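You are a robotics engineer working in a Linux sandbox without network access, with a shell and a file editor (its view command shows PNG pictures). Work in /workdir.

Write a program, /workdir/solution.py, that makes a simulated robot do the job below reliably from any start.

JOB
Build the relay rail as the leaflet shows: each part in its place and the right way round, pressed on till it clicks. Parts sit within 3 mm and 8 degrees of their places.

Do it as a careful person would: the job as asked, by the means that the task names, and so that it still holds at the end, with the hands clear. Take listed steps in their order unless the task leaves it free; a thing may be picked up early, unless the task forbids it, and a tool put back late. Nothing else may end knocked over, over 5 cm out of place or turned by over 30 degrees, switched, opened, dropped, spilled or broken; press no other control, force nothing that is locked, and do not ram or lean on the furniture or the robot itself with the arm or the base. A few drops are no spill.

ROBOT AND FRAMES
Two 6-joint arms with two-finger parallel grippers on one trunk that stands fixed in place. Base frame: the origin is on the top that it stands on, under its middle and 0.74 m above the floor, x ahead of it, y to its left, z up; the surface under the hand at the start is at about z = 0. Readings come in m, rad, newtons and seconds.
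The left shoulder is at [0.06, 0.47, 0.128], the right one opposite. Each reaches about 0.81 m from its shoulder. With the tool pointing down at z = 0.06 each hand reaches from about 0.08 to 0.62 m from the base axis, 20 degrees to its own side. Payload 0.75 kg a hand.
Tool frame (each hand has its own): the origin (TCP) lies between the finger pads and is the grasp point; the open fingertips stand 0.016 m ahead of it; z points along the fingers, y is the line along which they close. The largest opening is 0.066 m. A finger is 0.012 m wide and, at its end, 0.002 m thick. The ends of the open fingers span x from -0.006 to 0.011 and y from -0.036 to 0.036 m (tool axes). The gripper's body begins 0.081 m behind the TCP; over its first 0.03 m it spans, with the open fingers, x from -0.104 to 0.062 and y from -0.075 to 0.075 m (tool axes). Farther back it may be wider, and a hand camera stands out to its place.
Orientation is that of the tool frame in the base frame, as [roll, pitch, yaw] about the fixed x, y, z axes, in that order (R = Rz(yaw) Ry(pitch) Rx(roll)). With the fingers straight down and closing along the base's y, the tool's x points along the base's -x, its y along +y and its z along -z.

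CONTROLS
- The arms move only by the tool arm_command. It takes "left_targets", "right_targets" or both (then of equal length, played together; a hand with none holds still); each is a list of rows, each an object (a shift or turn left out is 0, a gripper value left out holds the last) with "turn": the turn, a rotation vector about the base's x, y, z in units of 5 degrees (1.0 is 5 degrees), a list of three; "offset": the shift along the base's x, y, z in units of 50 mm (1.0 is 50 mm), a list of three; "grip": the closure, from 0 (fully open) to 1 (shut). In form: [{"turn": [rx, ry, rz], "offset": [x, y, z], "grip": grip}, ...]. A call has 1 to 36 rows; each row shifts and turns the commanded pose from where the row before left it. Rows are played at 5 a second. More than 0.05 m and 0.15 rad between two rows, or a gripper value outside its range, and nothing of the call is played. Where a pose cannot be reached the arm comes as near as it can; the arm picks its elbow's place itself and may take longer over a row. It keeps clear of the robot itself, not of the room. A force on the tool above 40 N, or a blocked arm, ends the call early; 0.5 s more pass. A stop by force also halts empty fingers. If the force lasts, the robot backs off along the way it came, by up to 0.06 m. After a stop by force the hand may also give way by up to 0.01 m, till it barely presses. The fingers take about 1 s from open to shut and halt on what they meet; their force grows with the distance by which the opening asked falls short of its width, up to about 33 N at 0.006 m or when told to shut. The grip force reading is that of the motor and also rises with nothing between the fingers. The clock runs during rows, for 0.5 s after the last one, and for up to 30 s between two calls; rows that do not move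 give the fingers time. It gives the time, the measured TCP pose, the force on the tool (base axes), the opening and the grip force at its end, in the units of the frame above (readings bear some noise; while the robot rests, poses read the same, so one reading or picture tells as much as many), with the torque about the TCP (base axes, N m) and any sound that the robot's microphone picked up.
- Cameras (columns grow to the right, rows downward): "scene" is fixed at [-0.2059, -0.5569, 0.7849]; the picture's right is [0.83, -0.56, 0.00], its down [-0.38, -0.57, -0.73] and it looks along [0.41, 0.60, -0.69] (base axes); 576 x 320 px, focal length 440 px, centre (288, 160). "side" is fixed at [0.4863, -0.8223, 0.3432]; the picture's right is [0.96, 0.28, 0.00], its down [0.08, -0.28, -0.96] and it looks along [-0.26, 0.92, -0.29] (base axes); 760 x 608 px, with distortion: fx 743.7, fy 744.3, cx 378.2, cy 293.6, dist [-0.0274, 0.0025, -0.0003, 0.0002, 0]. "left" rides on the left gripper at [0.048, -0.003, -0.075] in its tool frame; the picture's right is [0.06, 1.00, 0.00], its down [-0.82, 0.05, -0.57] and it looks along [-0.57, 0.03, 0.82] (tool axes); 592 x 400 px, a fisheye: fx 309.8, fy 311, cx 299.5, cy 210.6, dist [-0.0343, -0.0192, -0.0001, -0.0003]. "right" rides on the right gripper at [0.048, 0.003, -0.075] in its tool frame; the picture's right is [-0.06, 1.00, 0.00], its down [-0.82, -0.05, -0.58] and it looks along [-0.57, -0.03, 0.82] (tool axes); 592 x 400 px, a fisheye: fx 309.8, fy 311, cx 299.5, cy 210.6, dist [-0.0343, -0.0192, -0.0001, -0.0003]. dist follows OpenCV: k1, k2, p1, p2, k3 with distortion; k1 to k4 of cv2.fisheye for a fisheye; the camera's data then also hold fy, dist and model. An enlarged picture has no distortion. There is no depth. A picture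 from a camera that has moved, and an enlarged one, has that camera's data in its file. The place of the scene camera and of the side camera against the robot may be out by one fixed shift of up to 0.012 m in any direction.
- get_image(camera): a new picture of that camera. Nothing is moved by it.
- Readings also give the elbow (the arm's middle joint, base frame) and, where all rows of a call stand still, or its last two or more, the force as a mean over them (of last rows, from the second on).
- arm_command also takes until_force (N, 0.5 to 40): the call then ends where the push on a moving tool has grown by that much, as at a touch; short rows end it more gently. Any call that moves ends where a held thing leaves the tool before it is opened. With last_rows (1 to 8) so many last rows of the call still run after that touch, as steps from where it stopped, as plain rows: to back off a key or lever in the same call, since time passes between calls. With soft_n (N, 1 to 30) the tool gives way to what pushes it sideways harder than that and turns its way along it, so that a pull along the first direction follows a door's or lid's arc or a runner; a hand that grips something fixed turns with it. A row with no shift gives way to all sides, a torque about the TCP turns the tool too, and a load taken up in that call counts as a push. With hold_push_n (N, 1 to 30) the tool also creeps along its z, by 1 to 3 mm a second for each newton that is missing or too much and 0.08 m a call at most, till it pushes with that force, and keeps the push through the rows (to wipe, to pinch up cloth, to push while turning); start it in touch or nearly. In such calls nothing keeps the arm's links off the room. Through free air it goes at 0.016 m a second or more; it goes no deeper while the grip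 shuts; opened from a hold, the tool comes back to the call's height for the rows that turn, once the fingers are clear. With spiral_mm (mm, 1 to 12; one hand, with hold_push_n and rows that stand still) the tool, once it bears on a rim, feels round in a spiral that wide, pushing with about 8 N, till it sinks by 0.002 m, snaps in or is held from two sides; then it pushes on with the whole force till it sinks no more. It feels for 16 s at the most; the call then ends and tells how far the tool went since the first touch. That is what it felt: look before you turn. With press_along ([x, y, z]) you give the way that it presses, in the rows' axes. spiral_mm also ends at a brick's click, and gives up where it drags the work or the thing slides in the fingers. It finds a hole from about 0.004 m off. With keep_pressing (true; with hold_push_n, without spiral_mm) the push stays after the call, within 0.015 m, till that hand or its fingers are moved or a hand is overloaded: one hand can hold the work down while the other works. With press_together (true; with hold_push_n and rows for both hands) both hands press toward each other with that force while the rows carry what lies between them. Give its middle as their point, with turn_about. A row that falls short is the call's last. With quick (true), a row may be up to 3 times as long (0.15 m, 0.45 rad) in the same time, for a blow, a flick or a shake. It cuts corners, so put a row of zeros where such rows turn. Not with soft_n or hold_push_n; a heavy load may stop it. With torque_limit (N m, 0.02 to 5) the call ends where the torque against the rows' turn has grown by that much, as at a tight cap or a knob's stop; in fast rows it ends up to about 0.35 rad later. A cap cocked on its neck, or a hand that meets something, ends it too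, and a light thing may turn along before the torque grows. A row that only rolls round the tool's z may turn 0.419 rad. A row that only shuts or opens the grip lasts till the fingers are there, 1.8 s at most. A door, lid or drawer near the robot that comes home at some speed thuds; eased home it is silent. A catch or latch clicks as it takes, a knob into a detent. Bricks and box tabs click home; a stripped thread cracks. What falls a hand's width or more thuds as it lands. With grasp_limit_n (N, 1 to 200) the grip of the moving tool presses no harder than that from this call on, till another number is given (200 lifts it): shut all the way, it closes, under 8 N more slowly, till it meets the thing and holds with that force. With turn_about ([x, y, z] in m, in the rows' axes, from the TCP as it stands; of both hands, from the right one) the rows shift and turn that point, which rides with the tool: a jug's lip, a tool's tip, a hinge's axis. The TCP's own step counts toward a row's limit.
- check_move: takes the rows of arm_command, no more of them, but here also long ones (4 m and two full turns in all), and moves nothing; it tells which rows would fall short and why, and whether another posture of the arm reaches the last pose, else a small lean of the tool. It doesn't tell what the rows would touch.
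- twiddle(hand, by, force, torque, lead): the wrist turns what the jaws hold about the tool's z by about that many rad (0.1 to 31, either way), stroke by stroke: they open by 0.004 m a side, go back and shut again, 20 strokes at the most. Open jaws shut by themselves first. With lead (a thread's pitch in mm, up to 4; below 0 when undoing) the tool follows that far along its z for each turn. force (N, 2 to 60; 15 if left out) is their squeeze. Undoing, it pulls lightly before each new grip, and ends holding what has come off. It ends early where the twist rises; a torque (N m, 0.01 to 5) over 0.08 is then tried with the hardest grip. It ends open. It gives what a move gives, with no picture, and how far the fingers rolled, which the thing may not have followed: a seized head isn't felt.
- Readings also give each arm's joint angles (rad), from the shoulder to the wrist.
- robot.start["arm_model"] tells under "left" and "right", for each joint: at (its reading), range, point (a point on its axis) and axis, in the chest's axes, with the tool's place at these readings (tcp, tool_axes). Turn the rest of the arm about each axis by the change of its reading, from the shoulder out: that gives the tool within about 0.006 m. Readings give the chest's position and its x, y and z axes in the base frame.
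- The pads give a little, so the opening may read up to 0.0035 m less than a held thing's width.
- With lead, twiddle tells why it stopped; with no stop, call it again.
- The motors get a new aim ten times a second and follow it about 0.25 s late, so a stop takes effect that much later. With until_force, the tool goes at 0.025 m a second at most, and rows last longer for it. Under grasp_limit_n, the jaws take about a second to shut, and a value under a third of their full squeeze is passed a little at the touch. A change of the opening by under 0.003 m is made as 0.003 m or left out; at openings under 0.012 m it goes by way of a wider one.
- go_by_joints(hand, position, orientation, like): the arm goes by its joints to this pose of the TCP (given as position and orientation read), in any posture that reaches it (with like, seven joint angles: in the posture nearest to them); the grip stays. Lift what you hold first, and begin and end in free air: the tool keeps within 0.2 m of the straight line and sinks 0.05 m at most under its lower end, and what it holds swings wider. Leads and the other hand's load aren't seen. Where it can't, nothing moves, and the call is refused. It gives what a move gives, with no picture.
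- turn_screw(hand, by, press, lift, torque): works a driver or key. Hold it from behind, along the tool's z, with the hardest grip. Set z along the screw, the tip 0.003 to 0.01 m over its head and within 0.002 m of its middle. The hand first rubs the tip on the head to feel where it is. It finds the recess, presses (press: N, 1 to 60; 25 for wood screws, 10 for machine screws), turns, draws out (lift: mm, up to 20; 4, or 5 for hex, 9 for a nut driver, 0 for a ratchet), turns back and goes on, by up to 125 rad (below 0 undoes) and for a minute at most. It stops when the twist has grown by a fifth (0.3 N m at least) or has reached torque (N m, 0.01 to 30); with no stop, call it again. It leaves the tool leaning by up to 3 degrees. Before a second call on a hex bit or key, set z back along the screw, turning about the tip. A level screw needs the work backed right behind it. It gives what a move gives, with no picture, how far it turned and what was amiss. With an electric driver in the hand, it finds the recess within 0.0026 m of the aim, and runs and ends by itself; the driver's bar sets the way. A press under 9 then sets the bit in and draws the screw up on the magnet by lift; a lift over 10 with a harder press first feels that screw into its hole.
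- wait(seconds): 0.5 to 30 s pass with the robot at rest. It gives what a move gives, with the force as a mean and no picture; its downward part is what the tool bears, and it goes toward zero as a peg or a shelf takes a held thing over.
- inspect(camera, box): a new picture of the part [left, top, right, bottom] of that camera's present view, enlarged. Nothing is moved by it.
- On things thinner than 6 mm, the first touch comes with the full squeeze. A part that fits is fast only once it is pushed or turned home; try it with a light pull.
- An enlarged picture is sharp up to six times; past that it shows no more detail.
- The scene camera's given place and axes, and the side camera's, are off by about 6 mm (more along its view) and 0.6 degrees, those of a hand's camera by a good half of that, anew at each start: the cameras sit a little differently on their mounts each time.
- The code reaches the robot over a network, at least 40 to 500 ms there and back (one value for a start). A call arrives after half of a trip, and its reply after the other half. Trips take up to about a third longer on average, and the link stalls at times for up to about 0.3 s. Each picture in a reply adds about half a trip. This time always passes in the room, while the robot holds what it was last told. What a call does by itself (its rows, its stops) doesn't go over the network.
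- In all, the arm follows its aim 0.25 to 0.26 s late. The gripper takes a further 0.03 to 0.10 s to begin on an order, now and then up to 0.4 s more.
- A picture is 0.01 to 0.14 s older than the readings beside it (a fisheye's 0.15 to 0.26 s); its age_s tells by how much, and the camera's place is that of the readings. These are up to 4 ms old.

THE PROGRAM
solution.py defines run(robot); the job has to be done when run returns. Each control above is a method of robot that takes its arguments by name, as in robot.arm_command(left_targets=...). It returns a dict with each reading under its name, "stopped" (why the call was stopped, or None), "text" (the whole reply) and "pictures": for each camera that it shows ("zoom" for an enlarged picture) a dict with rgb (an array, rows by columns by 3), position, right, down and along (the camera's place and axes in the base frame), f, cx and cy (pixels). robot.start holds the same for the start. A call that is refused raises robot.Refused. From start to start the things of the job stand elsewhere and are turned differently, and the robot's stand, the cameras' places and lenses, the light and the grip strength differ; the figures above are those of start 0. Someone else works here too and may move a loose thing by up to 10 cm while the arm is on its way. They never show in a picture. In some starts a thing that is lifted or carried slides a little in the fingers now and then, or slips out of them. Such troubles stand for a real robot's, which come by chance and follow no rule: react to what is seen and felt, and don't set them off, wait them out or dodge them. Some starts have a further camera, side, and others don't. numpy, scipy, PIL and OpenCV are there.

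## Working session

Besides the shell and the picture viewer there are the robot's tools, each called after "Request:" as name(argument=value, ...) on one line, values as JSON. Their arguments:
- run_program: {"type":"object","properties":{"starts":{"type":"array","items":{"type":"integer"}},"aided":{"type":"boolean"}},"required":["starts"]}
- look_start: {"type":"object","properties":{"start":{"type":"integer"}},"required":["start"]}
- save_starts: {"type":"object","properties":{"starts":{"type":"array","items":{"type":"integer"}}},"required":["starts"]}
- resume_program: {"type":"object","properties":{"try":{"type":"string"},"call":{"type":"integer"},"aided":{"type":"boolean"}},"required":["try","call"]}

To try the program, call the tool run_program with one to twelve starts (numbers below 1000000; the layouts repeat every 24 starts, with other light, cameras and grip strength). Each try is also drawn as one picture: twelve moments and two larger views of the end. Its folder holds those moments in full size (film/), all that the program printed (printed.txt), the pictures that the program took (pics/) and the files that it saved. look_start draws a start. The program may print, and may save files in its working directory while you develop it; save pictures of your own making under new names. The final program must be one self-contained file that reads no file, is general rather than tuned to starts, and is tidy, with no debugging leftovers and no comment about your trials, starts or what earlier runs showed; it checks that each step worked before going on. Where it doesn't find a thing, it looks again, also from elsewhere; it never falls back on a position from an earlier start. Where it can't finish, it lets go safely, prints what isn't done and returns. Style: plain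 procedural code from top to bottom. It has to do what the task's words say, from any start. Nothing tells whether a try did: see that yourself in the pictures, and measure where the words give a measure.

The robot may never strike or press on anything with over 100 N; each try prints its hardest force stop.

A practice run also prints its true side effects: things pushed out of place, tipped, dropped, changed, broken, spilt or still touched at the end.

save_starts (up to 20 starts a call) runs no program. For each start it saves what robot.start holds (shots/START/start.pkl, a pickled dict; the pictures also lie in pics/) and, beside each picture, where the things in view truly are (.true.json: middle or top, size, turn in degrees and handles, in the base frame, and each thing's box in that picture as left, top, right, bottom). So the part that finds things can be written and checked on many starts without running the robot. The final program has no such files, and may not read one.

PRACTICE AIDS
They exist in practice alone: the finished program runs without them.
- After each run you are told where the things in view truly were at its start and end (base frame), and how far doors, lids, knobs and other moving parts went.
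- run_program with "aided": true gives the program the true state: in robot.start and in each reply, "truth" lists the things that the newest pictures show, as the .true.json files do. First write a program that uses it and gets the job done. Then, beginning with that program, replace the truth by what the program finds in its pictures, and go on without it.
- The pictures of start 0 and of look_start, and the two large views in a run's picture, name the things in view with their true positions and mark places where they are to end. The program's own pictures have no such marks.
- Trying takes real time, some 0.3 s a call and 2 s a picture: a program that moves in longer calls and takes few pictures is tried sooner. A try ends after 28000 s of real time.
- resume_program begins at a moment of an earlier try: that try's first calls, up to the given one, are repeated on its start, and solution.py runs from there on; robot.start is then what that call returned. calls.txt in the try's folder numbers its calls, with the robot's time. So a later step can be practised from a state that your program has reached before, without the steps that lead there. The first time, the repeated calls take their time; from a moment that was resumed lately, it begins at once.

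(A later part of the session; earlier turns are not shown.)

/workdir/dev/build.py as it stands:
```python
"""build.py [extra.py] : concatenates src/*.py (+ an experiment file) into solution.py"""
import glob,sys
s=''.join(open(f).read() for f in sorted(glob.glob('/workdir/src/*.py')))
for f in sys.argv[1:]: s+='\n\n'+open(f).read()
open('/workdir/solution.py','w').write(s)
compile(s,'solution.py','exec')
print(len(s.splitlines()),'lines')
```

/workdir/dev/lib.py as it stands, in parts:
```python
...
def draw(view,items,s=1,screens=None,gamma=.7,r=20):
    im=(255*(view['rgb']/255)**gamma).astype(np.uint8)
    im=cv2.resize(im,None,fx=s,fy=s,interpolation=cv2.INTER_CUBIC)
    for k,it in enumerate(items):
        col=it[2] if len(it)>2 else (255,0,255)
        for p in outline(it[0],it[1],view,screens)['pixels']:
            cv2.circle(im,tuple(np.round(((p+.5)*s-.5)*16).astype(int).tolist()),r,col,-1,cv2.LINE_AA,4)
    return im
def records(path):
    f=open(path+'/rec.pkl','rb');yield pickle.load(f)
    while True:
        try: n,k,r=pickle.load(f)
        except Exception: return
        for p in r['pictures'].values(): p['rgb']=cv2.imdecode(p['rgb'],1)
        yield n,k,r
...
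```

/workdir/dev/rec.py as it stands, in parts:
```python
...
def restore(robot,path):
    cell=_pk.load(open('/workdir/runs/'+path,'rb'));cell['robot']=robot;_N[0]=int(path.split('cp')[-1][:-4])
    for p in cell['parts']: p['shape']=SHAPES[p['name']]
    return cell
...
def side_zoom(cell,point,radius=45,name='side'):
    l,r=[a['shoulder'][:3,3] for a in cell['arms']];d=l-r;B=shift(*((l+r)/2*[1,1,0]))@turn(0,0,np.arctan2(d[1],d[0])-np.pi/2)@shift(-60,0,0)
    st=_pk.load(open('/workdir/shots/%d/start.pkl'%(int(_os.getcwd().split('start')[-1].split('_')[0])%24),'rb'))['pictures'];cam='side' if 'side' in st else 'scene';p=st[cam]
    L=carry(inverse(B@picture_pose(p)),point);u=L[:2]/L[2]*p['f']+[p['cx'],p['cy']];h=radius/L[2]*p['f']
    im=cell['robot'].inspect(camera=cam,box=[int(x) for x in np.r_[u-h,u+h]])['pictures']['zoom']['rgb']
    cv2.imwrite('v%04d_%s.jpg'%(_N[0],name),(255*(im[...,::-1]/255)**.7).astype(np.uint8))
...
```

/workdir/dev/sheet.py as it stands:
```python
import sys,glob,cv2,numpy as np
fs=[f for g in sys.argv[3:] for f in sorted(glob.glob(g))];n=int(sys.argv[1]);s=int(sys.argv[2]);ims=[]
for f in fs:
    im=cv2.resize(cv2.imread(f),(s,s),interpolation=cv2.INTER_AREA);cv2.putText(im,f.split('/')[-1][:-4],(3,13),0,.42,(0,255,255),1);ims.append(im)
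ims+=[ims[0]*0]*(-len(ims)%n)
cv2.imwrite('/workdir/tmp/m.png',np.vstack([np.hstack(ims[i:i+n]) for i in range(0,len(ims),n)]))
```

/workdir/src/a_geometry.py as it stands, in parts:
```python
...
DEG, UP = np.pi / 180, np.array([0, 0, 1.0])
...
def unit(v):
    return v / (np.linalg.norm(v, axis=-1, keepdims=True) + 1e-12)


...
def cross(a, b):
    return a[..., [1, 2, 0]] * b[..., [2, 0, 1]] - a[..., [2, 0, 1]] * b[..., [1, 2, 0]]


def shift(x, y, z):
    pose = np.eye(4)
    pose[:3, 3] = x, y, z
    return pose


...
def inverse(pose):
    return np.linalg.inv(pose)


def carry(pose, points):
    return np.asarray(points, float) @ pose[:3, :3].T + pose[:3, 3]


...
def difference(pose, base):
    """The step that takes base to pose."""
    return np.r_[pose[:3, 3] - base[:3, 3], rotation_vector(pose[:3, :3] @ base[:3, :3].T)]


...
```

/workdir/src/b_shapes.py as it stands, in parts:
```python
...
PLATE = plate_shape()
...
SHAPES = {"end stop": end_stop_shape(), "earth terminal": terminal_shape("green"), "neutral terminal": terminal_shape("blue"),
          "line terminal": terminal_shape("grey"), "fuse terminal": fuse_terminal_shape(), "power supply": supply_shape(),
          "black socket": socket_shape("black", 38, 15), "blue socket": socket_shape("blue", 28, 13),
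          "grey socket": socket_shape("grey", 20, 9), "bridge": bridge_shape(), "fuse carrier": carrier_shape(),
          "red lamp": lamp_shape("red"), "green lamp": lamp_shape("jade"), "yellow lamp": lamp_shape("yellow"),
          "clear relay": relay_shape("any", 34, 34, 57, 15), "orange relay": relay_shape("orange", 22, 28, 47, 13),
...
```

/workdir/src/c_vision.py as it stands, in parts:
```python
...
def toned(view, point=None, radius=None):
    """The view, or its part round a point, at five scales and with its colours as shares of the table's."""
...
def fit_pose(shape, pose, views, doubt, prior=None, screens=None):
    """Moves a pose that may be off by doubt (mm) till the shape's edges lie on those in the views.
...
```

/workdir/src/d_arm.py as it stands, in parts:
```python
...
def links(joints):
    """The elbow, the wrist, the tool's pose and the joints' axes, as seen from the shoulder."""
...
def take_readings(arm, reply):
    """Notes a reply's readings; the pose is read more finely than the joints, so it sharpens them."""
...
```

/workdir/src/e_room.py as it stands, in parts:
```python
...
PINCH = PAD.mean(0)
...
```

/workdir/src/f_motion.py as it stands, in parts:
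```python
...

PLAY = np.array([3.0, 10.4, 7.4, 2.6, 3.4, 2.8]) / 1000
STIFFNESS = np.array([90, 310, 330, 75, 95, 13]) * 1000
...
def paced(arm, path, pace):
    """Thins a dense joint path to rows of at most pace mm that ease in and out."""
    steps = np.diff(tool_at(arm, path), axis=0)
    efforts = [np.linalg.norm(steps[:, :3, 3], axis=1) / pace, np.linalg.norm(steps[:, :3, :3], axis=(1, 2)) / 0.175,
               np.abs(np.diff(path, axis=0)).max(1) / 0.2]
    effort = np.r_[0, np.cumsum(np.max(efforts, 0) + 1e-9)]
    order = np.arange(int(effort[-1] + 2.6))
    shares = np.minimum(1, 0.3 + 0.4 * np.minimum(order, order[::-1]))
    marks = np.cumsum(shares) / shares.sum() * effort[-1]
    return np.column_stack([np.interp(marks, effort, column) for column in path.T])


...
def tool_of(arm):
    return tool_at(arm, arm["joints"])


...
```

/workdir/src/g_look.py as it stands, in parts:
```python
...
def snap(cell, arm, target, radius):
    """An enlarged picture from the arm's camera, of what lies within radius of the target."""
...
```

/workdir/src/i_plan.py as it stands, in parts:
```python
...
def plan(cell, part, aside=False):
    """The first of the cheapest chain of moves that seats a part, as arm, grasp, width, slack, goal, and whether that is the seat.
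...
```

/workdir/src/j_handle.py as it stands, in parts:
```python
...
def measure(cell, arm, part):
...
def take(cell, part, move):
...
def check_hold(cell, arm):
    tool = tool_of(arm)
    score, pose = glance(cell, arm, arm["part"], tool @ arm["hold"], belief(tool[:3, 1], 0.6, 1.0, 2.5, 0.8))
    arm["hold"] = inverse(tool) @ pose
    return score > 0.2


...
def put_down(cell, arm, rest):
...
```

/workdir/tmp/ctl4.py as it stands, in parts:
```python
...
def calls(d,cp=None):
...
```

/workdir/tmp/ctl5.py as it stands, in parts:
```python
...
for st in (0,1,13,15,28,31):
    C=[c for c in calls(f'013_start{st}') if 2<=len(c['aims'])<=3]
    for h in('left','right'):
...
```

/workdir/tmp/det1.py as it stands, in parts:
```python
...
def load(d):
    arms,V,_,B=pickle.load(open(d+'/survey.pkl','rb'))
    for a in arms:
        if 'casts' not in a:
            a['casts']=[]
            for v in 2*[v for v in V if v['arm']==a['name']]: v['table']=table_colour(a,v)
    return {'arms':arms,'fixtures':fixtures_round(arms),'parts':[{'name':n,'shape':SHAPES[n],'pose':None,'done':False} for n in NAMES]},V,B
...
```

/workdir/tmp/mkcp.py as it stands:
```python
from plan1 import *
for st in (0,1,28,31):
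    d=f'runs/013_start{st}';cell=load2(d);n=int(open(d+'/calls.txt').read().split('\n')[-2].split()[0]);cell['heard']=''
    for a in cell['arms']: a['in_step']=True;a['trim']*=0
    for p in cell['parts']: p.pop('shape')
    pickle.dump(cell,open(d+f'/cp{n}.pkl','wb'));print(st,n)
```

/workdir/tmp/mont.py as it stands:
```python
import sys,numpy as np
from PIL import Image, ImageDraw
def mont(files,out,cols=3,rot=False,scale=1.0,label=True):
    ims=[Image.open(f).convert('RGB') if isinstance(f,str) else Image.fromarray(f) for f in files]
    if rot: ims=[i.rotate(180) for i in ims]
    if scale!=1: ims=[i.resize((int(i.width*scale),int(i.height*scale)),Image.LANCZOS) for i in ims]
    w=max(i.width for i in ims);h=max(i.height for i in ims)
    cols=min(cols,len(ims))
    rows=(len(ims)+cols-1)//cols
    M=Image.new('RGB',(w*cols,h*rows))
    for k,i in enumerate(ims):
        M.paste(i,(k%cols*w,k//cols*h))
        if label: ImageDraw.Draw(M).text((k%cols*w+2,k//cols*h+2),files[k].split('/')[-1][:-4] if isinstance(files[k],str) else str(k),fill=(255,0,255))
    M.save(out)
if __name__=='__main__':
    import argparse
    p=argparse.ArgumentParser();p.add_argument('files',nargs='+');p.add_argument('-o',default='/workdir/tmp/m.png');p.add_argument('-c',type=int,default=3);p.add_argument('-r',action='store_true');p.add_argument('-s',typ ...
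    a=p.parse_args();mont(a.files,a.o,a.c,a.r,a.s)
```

View /workdir/tmp/m.png

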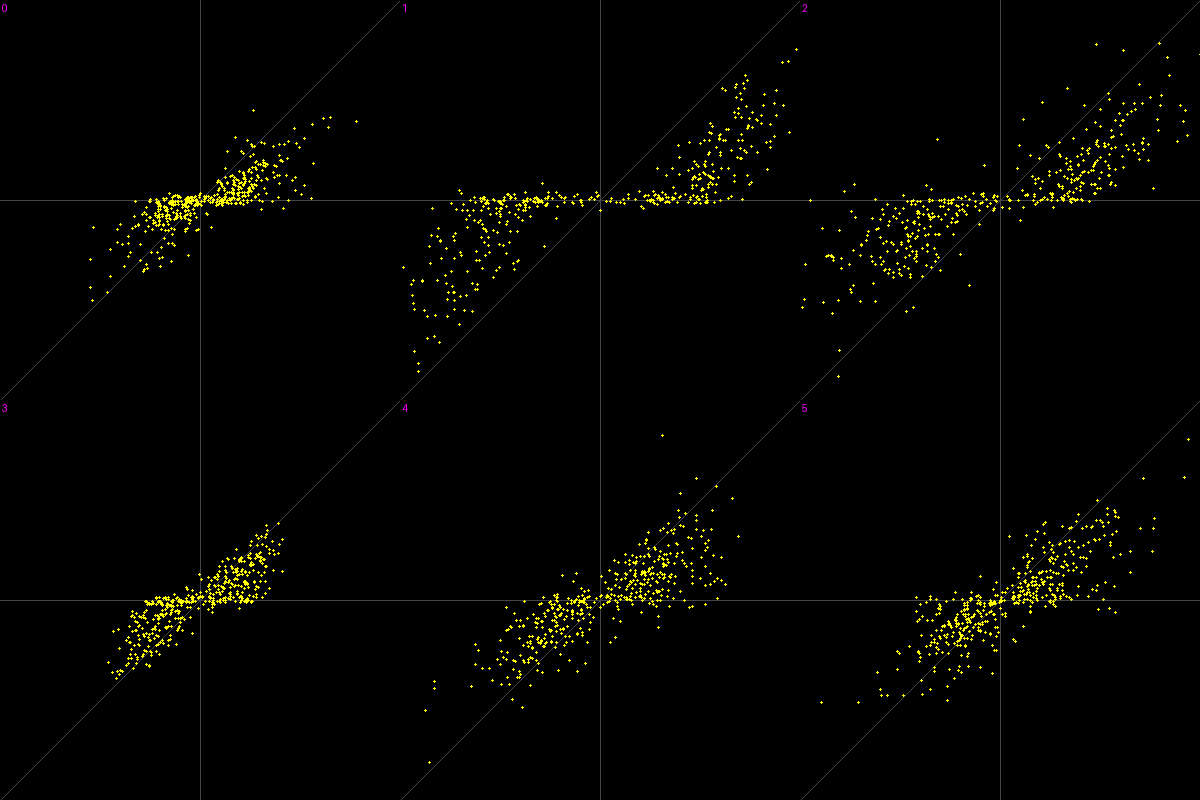

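```bash
cd /workdir && cat > tmp/ctl6.py <<'E'
from ctl4 import *
np.set_printoptions(precision=1)
for st in (0,1):
  for h in ('left','right'):
    s=''
    for x in calls(f'013_start{st}'):
        if x['h']!=h or len(x['aims'])<2: continue
        w=links(x['q'])[1];r=np.hypot(*w[:2]);dq=(x['q']-x['q0'])[0];e=(x['aims'][-1]-x['q'])[0]
        if len(x['aims'])>3: s+=' |(%.0f)'%np.degrees(x['q'][0]);continue
        if abs(dq)>.0008: s+=' %.1f'%((e-np.sign(dq)*.0025)*r)
    print(st,h,s[s.index(') -' if ') -' in s else ') 0')-60:])
E
python tmp/ctl6.py; cat tmp/x_ctl2.py | head -40
```

```text
0 left 0) |(-44) |(-64) |(-68) |(-9) |(-75) 1.3 1.4 -0.1 -0.5 |(-54) -1.1 |(-39) -2.3 -0.9 |(-20) 0.6 0.2 0.3 |(-33) -0.4 -0.2 -0.2 |(-65) -0.5 -0.5 -0.3 |(-17) 1.0 0.4 0.5 0.7 |(-3) -0.1 0.6 |(-2) -0.0 -0.3 0.0 |(-2) 0.6 |(-3) -0.1 |(-8)
0 right ) 0.8 2.6 2.3 |(55) 0.9 0.6 |(18) 0.1 -1.2 0.3 -0.4 -0.3 |(5) -0.1 0.6 0.8 0.5 |(2) -1.1 |(8)
1 left (-37) 1.6 0.6 0.9 1.0 |(-18) |(-31) |(-61) 1.4 0.8 1.2 |(-22) 0.9 1.1 0.1 1.0 |(-6) 1.5 0.4 2.2 0.4 |(0) 1.9 1.5 1.1 |(0) |(1) 1.3 0.9 |(-9)
1 right 3) |(45) |(84) |(80) |(38) |(58) |(42) |(61) |(65) |(9) |(72) 0.2 0.3 -0.4 -0.5 |(51) 0.8 |(37) |(18) 1.3 1.7 0.3 0.3 1.2 |(30) 2.5 |(52) 2.0 1.5 -0.3 1.3 |(17) 1.1 1.6 1.3 0.8 1.4 |(5) 0.8 1.0 |(2) |(9)
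import pickle
def run(robot):
    arms=[]
    for h in ('left','right'):
        a={'name':h,'origin':np.array([60,470 if h=='left' else -470,128.]),'offsets':np.zeros(6)};a['shoulder']=shift(*a['origin'])
        take_readings(a,robot.start);arms.append(a)
    log=[]
    for a in arms:
        y=300 if a['name']=='left' else -300
        T=shift(330,y,260)@turn(0,np.pi,0)
        r=robot.go_by_joints(hand=a['name'],position=(T[:3,3]/1000).tolist(),orientation=[np.pi,0,np.pi])
        a['q']=joints_for(a,T);a['aim']=links(a['q'])[2];a['home']=T;take_readings(a,r)
        print(r['time_s'],(a['joints']-a['q'])*1000)
    def send(paths,tag):
        kw={}
        for a,p in zip(arms,paths):
            rows=[]
            for T in links(np.array(p))[2]:
                d=difference(T,a['aim']);a['aim']=T;rows.append({'offset':(d[:3]/50).tolist(),'turn':(d[3:]/DEG/5).tolist()})
            kw[a['name']+'_targets']=rows;a['q']=p[-1]
        r=robot.arm_command(**kw)
        if r['stopped']: print(r['stopped'])
        for a,p in zip(arms,paths):
            take_readings(a,r);h=a['name']
            log.append((h,tag,np.array(p),a['joints'].copy(),np.r_[r[h+'_ft_force'],r[h+'_wrist_torque']],r['time_s']))

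    def cart(n,d,w,tag,still=2,**kw):
        rows=[{'offset':(np.array(d)/50/n).tolist(),'turn':(np.array(w)/DEG/5/n).tolist()}]*n+[{}]*still
        r=robot.arm_command(right_targets=rows,**kw);a=arms[1];a['aim']=nudged(a['aim'],np.r_[d,w]);take_readings(a,r)
        log.append((tag,difference(links(a['joints'])[2],a['aim'])*[1,1,1,1e3,1e3,1e3],r['time_s'],r['stopped']))
    s=1
    for tag,n,w,m,kw in (('1',1,0,4,{}),('1w',1,.01,4,{}),('8',8,0,4,{}),('30',30,0,3,{}),('1s',1,0,1,{}),('1ss',1,0,.3,{}),('uf',1,0,4,{'until_force':35}),('nostill',1,0,4,{'still':0})):
        cart(3,s*np.array([15,-15,15]),s*np.array([w,w,w])*3,'pre')
        for k in range(12): cart(n,s*np.array([m,-m,m]),s*np.array([w,w,w]),tag,**kw)
        s=-s
    pickle.dump(log,open('ctl.pkl','wb'))
```

```bash
cd /workdir && python dev/sheet.py 2 592 'runs/016_start0/v0234*.jpg' 'runs/016_start0/v0257*.jpg'
```

```text
(no output)
```

View /workdir/tmp/m.png

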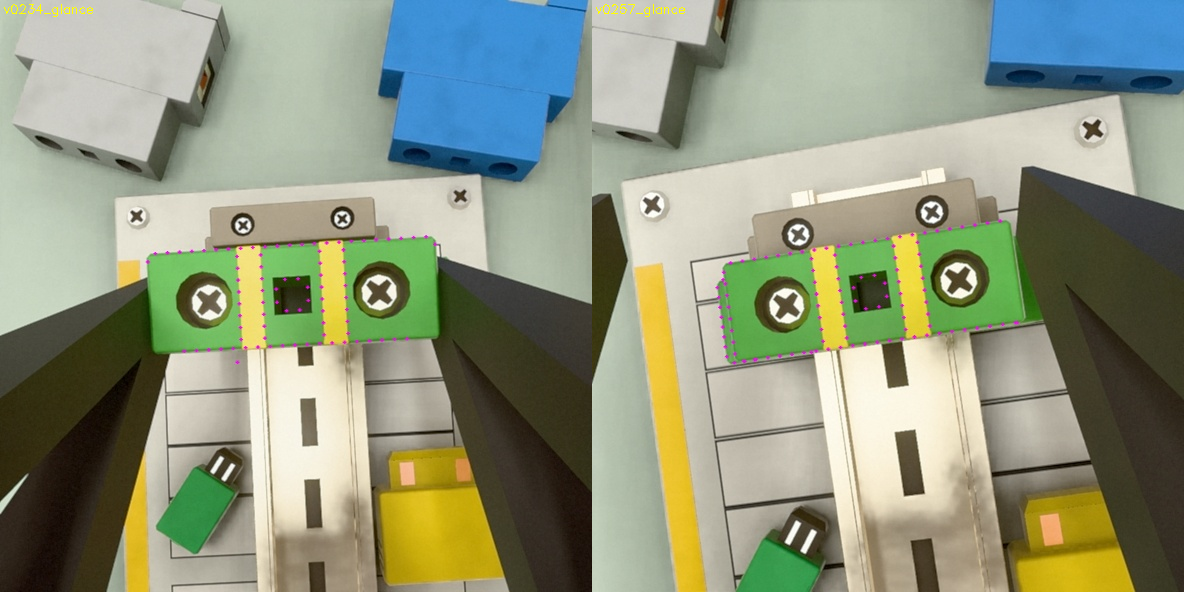

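```bash
cd /workdir && cat >> dev/lib.py <<'E'
class Fake:
    def __init__(s,r): s.r=r
    def inspect(s,**k): return s.r
def load_cp(path):
    cell=pickle.load(open('/workdir/runs/'+path,'rb'))
    for p in cell['parts']: p['shape']=SHAPES[p['name']]
    return cell
def views_from(d,cell,n=0,only=None):
    """call number -> view, rebuilt from a run's record with the cell's calibration"""
    R=records('/workdir/runs/'+d);next(R);arms={a['name']:dict(a) for a in cell['arms']};out={}
    for name,k,r in R:
        n+=1
        if name!='inspect':
            for a in arms.values():
                if a['name']+'_position' in r: take_readings(a,r)
        elif k['camera'] in arms and (only is None or n in only): out[n]=snap({'robot':Fake(r)},arms[k['camera']],np.zeros(3),50)
    return out
def log(*a): pass
def save_view(*a): pass
def dd(a,b,S=None):
    m=np.eye(4) if S is None else shift(*S['middle'])
    return (difference(a@m,b@m)*[1,1,1,57.3,57.3,57.3]).round(1)
E
cat > tmp/t.py <<'E'
import sys;sys.path.insert(0,"/workdir/dev")
from lib import *
cell=load_cp('016_start0/cp257.pkl');V=views_from('016_start0',cell,169,(234,257));P=cell['parts'][1];ims=[]
for n,v in V.items():
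    print(n,v['pose'][:3,3],cell['arms'][1]['mount'][:3,3]);ims.append(draw(v,[(PLATE,np.eye(4),(0,255,255)),(SHAPES['end stop'],cell['parts'][0]['pose'])]))
    Q,s,C=fit_pose(PLATE,np.eye(4),[toned(v)],5);print(s,carry(inverse(Q),v['pose'][:3,3]),dd(Q,np.eye(4)))
mont(ims,'tmp/m.png',2)
E
python tmp/t.py
```

```text
234 [-79.3    6.37 181.91] [ 49.79   5.27 -74.71]
0.4778013468024695 [-79.94   4.92 181.84] [-0.2 -0.2 -0.2 -0.6  0.3  0.2]
257 [-101.71    8.03  187.48] [ 49.79   5.27 -74.71]
0.4733603722894417 [-101.6     7.53  186.69] [-0.3  0.1  0.7 -0.2  0.   0.1]
```

View /workdir/tmp/m.png

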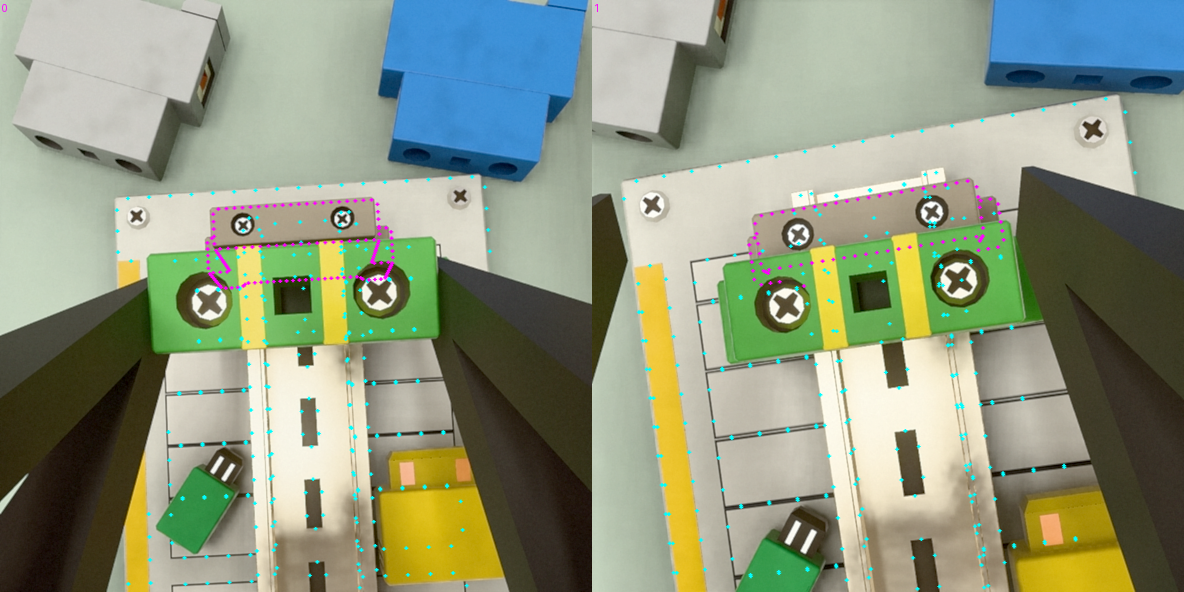

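```bash
cd /workdir && sed -n '229,234p' runs/016_start0/calls.txt && cat > tmp/x_4.py <<'E'
def run(robot):
    f=open('/workdir/runs/016_start0/rec.pkl','rb');_pk.load(f);n=169
    def pic(t): cv2.imwrite('v%s.jpg'%t,robot.inspect(camera='right',box=[170,90,430,350])['pictures']['zoom']['rgb'][...,::-1])
    pic('229')
    while n<233:
        name,k,r=_pk.load(f);n+=1
        if n>229 and name=='arm_command':
            rows=k['right_targets']
            for i in range(0,len(rows),9): r=robot.arm_command(right_targets=rows[i:i+9]);pic('%d_%02d'%(n,i));log(r['right_opening'])
E
python dev/build.py tmp/x_4.py dev/rec.py
```

```text
229 373.2 s arm_command
230 373.4 s inspect
231 375.7 s arm_command
232 383.6 s arm_command
233 385.2 s arm_command
234 385.3 s inspect
1587 lines
```

Request:
resume_program(try="016_start0", call=229)

```text
start 0: the program ran to its end; ended at 389 s after 13 calls; force stops 1, the hardest at 50 N; side effects: none; picture: runs/017_start0/film.png
truly, at the start (base frame, m): end stop middle [0.198, 0.301, 0.021], turned -95.0 degrees; earth terminal middle [0.082, 0.091, 0.008], turned -105.0 degrees; neutral terminal middle [0.334, 0.183, 0.008], turned -103.0 degrees; line terminal middle [0.217, 0.193, 0.008], turned -110.0 degrees; line terminal middle [0.107, 0.254, 0.008], turned 138.0 degrees; fuse terminal middle [0.39, 0.286, 0.009], turned -159.0 degrees; rail power supply middle [0.109, -0.095, 0.018], turned -85.0 degrees; rail socket middle [0.309, -0.258, 0.016], turned 179.0 degrees; rail socket middle [0.217, -0.243, 0.016], turned 105.0 degrees; rail socket middle [0.36, -0.354, 0.01], turned -90.0 degrees; end stop middle [0.38, 0.389, 0.021], turned -69.0 degrees; terminal bridge middle [0.189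, -0.017, 0.005], turned -104.0 degrees; fuse carrier middle [0.311, 0.047, 0.016], turned 91.0 degrees; lamp module middle [0.363, 0.048, 0.005], turned 107.0 degrees; lamp module middle [0.243, 0.055, 0.013], turned -36.0 degrees; lamp module middle [0.278, -0.06, 0.014], turned 1.0 degrees
truly, at the end (base frame, m): end stop middle [0.198, 0.301, 0.021], turned -95.0 degrees; earth terminal middle [0.082, 0.092, 0.008], turned -104.0 degrees; neutral terminal middle [0.334, 0.183, 0.008], turned -103.0 degrees; line terminal middle [0.217, 0.193, 0.008], turned -110.0 degrees; line terminal middle [0.107, 0.254, 0.008], turned 138.0 degrees; fuse terminal middle [0.39, 0.286, 0.009], turned -159.0 degrees; rail power supply middle [0.109, -0.095, 0.018], turned -85.0 degrees; rail socket middle [0.309, -0.258, 0.016], turned 179.0 degrees; rail socket middle [0.217, -0.243, 0.016], turned 105.0 degrees; rail socket middle [0.36, -0.354, 0.01], turned -90.0 degrees; end stop middle [0.275, 0.124, 0.032], turned 90.0 degrees; terminal bridge middle [0.189, -0.017, 0.005], turned -104.0 degrees; fuse carrier middle [0.311, 0.047, 0.016], turned 91.0 degrees; lamp module middle [0.363, 0.048, 0.005], turned 107.0 degrees; lamp module middle [0.243, 0.055, 0.013], turned -36.0 degrees; lamp module middle [0.278, -0.06, 0.014], turned 1.0 degrees
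real 12 cpu 0
```

```bash
cd /workdir && cat runs/017_start0/log.txt | tr '\n' ' '; python dev/sheet.py 4 300 'runs/017_start0/v*.jpg'
```

```text
[3 376] 0.0 [5 378] 0.0 [7 381] 0.0 [9 384] 0.0 [11 387] 0.0 [13 388] 0.0 
```

View /workdir/tmp/m.png

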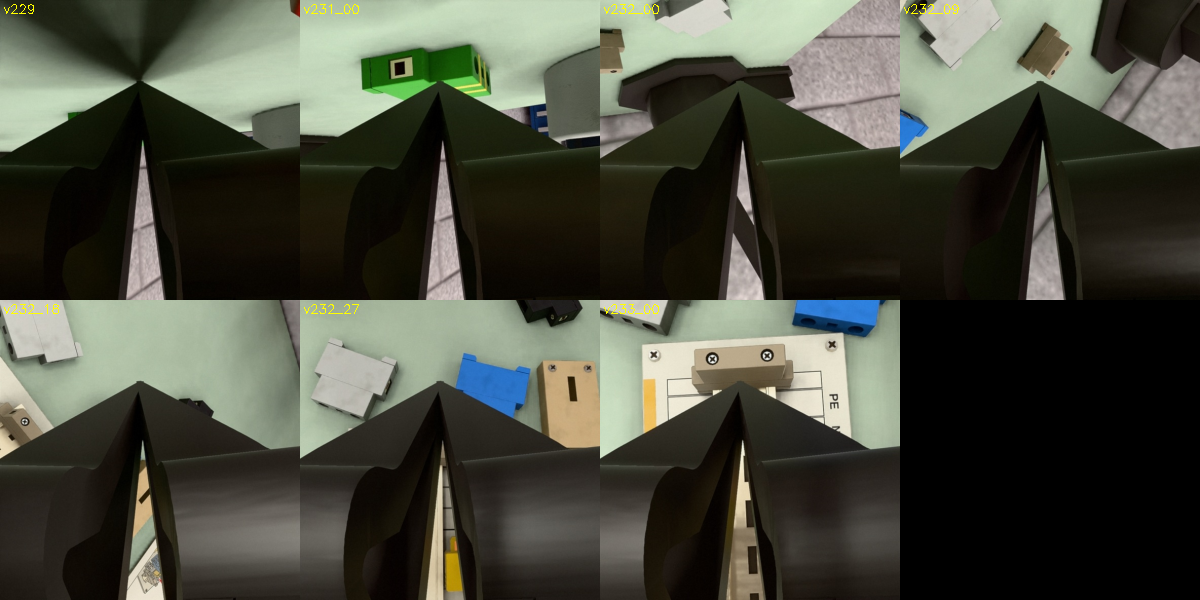

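```bash
cd /workdir && paste runs/016_start0/calls.txt runs/017_start0/calls.txt | awk '{d=$6-$2; if (d-p>0.25||p-d>0.25) print; p=d}' | head; cat runs/017_start0/printed.txt; ls runs/017_start0 runs/017_start0/film | head -40 | tr '\n' ' '
```

```text
214 341.3 s arm_command	214 341.6 s arm_command
232 383.6 s arm_command	232 376.0 s inspect
233 385.2 s arm_command	233 378.5 s arm_command
235 387.3 s arm_command	235 381.3 s arm_command
236 388.9 s arm_command	236 381.4 s inspect
237 390.3 s arm_command	237 383.9 s arm_command
238 391.8 s arm_command	238 384.1 s inspect
239 393.2 s arm_command	239 386.6 s arm_command
240 394.6 s arm_command	240 386.7 s inspect
241 394.7 s inspect	241 388.4 s arm_command
real 12 cpu 0
runs/017_start0: calls.txt film film.png log.txt pics printed.txt rec.pkl solution.py v229.jpg v231_00.jpg v232_00.jpg v232_09.jpg v232_18.jpg v232_27.jpg v233_00.jpg  runs/017_start0/film: 00_259s.png 01_276s.png 02_276s.png 03_294s.png 04_311s.png 05_328s.png 06_328s.png 07_348s.png 08_367s.png 09_387s.png 10_387s.png 11_389s.png 
```

```bash
cd /workdir && python tmp/mont.py runs/017_start0/film/0[5-8]*.png -c 2 -s 1; ls runs/016_start0/film | tr '\n' ' '; sed -n '206,216p' runs/017_start0/calls.txt | tr '\n' ';'
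```

```text
00_259s.png 01_276s.png 02_294s.png 03_294s.png 04_311s.png 05_328s.png 06_347s.png 07_367s.png 08_387s.png 09_387s.png 10_408s.png 11_414s.png 206 328.1 s arm_command;207 329.8 s arm_command;208 329.9 s inspect;209 332.3 s arm_command;210 336.2 s arm_command;211 336.4 s inspect;212 338.5 s arm_command;213 340.3 s arm_command;214 341.6 s arm_command;215 343.8 s arm_command;216 347.8 s arm_command;
```

View /workdir/tmp/m.png

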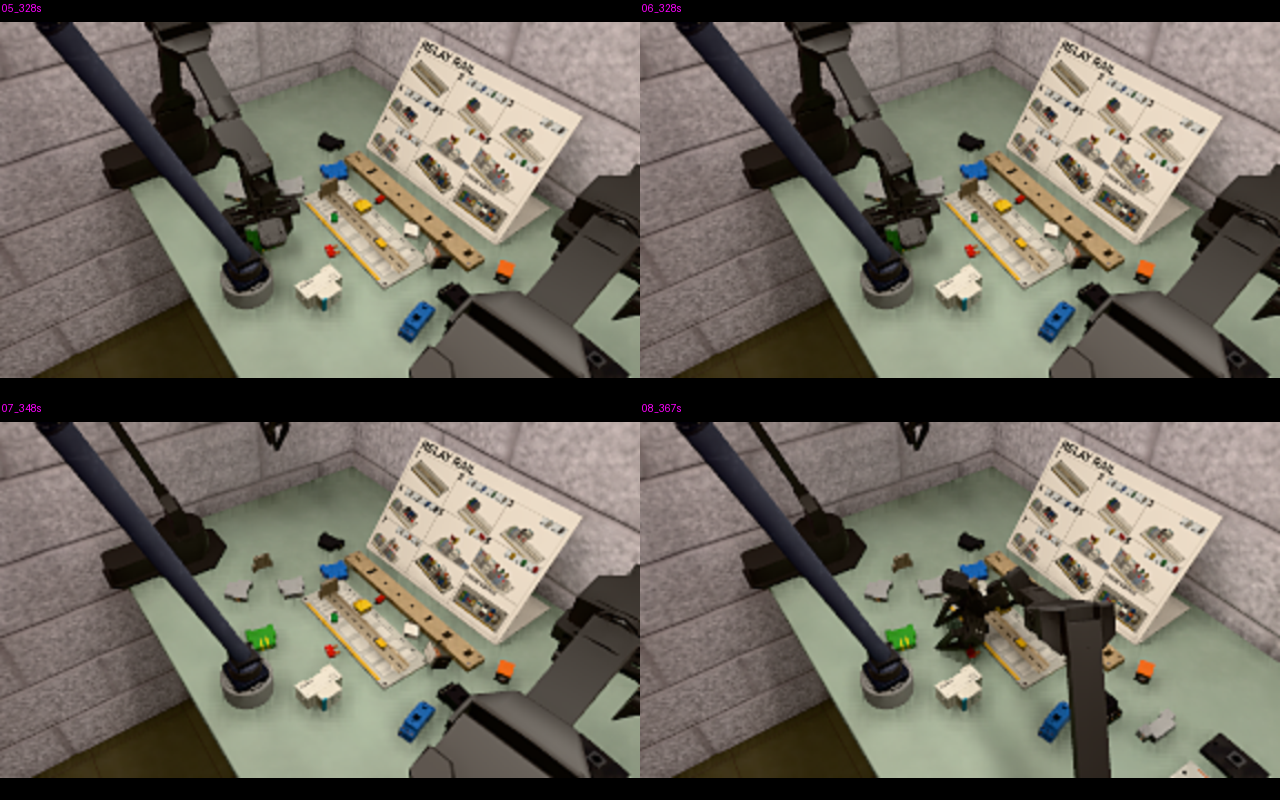

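```bash
cd /workdir
python - <<'E'
s=open('src/f_motion.py').read()
s=s.replace('[3.0, 10.4, 7.4, 2.6, 3.4, 2.8]','[2.6, 9.8, 7.0, 2.2, 2.9, 2.3]')
s=s.replace('order = np.arange(int(effort[-1] + 2.6))','order = np.arange(int(effort[-1] + 2.6) if effort[-1] > 0.5 else 1)')
open('src/f_motion.py','w').write(s)
E
cat > tmp/x_4.py <<'E'
def grasp_pose(point,closing,approach):
    g=np.eye(4);c=np.array(closing,float);a=unit(np.array(approach,float));g[:3,:3]=np.column_stack([cross(c,a),c,a]);g[:3,3]=point-g[:3,:3]@PINCH;return g
def run(robot):
    cell=restore(robot,'013_start0/cp169.pkl');part=cell['parts'][5];m=plan(cell,part,True);arm=cell['arms'][0]
    measure(cell,arm,part);P=part['pose']
    for k,(z,a) in enumerate(((37,40),(37,40),(33,50))):
        G=grasp_pose(np.array([0,0,z]),[0,1,0],[-np.sin(a*DEG),0,-np.cos(a*DEG)])
        log('TAKE',take(cell,part,dict(arm=arm,grasp=G,width=44,slack=14)))
        check_hold(cell,arm);side_zoom(cell,carry(tool_of(arm)@arm['hold'],part['shape']['middle']))
        robot.wait(seconds=8);check_hold(cell,arm)
        put_down(cell,arm,P)
E
python dev/build.py tmp/x_4.py dev/rec.py
```

```text
1589 lines
```

Request:
resume_program(try="013_start0", call=169)

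```text
start 0: the program ran to its end; ended at 356 s after 57 calls; force stops 1, the hardest at 40 N; side effects: none; picture: runs/018_start0/film.png
truly, at the start (base frame, m): end stop middle [0.198, 0.301, 0.021], turned -95.0 degrees; earth terminal middle [0.082, 0.091, 0.008], turned -105.0 degrees; neutral terminal middle [0.334, 0.183, 0.008], turned -103.0 degrees; line terminal middle [0.217, 0.193, 0.008], turned -110.0 degrees; line terminal middle [0.107, 0.254, 0.008], turned 138.0 degrees; fuse terminal middle [0.39, 0.286, 0.009], turned -159.0 degrees; rail power supply middle [0.109, -0.095, 0.018], turned -85.0 degrees; rail socket middle [0.309, -0.258, 0.016], turned 179.0 degrees; rail socket middle [0.217, -0.243, 0.016], turned 105.0 degrees; rail socket middle [0.36, -0.354, 0.01], turned -90.0 degrees; end stop middle [0.38, 0.389, 0.021], turned -69.0 degrees; terminal bridge middle [0.189, -0.017, 0.005], turned -104.0 degrees; fuse carrier middle [0.311, 0.047, 0.016], turned 91.0 degrees; lamp module middle [0.363, 0.048, 0.005], turned 107.0 degrees; lamp module middle [0.243, 0.055, 0.013], turned -36.0 degrees; lamp module middle [0.278, -0.06, 0.014], turned 1.0 degrees
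truly, at the end (base frame, m): end stop middle [0.198, 0.301, 0.021], turned -95.0 degrees; earth terminal middle [0.082, 0.091, 0.008], turned -105.0 degrees; neutral terminal middle [0.334, 0.183, 0.008], turned -103.0 degrees; line terminal middle [0.217, 0.193, 0.008], turned -110.0 degrees; line terminal middle [0.107, 0.254, 0.008], turned 138.0 degrees; fuse terminal middle [0.393, 0.287, 0.009], turned -162.0 degrees; rail power supply middle [0.109, -0.095, 0.018], turned -85.0 degrees; rail socket middle [0.309, -0.258, 0.016], turned 179.0 degrees; rail socket middle [0.217, -0.243, 0.016], turned 105.0 degrees; rail socket middle [0.36, -0.354, 0.01], turned -90.0 degrees; end stop middle [0.38, 0.389, 0.021], turned -69.0 degrees; terminal bridge middle [0.189, -0.017, 0.005], turned -104.0 degrees; fuse carrier middle [0.311, 0.047, 0.016], turned 91.0 degrees; lamp module middle [0.363, 0.048, 0.005], turned 107.0 degrees; lamp module middle [0.243, 0.055, 0.013], turned -36.0 degrees; lamp module middle [0.278, -0.06, 0.014], turned 1.0 degrees
Traceback (most recent call last):
  File "solution.py", line 1564, in run
    try: _run(Rec(robot))
         ~~~~^^^^^^^^^^^^
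  File "solution.py", line 1536, in run
    check_hold(cell,arm);side_zoom(cell,carry(tool_of(arm)@arm['hold'],part['shape']['middle']))
    ~~~~~~~~~~^^^^^^^^^^
  File "solution.py", line 1459, in check_hold
    score, pose = glance(cell, arm, arm["part"], tool @ arm["hold"], belief(tool[:3, 1], 0.6, 1.0, 2.5, 0.8))
                  ~~~~~~^^^^^^^^^^^^^^^^^^^^^^^^^^^^^^^^^^^^^^^^^^^^^^^^^^^^^^^^^^^^^^^^^^^^^^^^^^^^^^^^^^^^^
  File "solution.py", line 1424, in glance
    point = carry(pose, part["shape"]["middle"])
                        ~~~~^^^^^^^^^
TypeError: 'NoneType' object is not subscriptable

real 64 cpu 2
```

```bash
cd /workdir && sed 's/  */ /g' runs/018_start0/log.txt | cut -c1-200; python dev/sheet.py 6 250 'runs/018_start0/v*[ec]e.jpg' 'runs/018_start0/v*side.jpg'
```

```text
[173 271] measure fuse terminal 0.65 [ 0.2 0.1 -0.1 0.2 -0.5 -0.1] z -0.57 [ 1. -0.01 0. ]
[175 277] glance 0.64 [-0.3 1.8 -0.5 0.3 0.5 0.1]
[182 288] take [0.73 0. 0.11] width 44 43.2
[184 290] TAKE True
[185 290] glance 0.71 [ 0.1 -0.2 0.6 -0.8 -0.2 0. ]
[188 299] glance 0.71 [ 0. -0.1 0.1 0.3 0.1 0. ]
[190 301] glance 0.71 [ 0. -0.1 0.1 0.2 0.1 0. ]
[192 305] put [ 0.1 0.4 0.6 0.1 0.1 -0.3]
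[196 310] glance 0.64 [-0. 0.5 -0.9 0.1 0.4 0.1]
[202 319] take [ 0.42 0. -0.18] width 44 43.2
[204 322] TAKE True
[205 322] glance 0.7 [ 0.2 -0.4 0.5 -1.4 -0.6 0.1]
[208 331] glance 0.7 [ 0. -0. 0. -0. 0. 0.]
[210 332] glance 0.7 [ 0. -0. 0. 0. 0. 0.]
[212 336] put [ 1.6 0.5 1.4 0.1 -0. -0.2]
[216 342] glance 0.76 [-0.6 0.6 -1.9 0.3 0.5 0.2]
[223 353] REPLY stopped in row 1 (left hand): the force on the tool passed its limit at 40 N (the readings are from after the stop); the commanded pose is now the measured one []
[223 353] take [ 8.47 0. -3.11] width 44 47.4
[226 356] TAKE False
[226 356] Traceback (most recent call last):
 File "solution.py", line 1564, in run
 try: _run(Rec(robot))
 ~~~~^^^^^^^^^^^^
 File "solution.py", line 1536, in run
 check_hold(cell,arm);side_zoom(cell,carry(tool_of(arm)@arm['hold'],part['shape']['middle']))
 ~~~~~~~~~~^^^^^^^^^^
 File "solution.py", line 1459, in check_hold
 score, pose = glance(cell, arm, arm["part"], tool @ arm["hold"], belief(tool[:3, 1], 0.6, 1.0, 2.5, 0.8))
 ~~~~~~^^^^^^^^^^^^^^^^^^^^^^^^^^^^^^^^^^^^^^^^^^^^^^^^^^^^^^^^^^^^^^^^^^^^^^^^^^^^^^^^^^^^^
 File "solution.py", line 1424, in glance
 point = carry(pose, part["shape"]["middle"])
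 ~~~~^^^^^^^^^
TypeError: 'NoneType' object is not subscriptable
```

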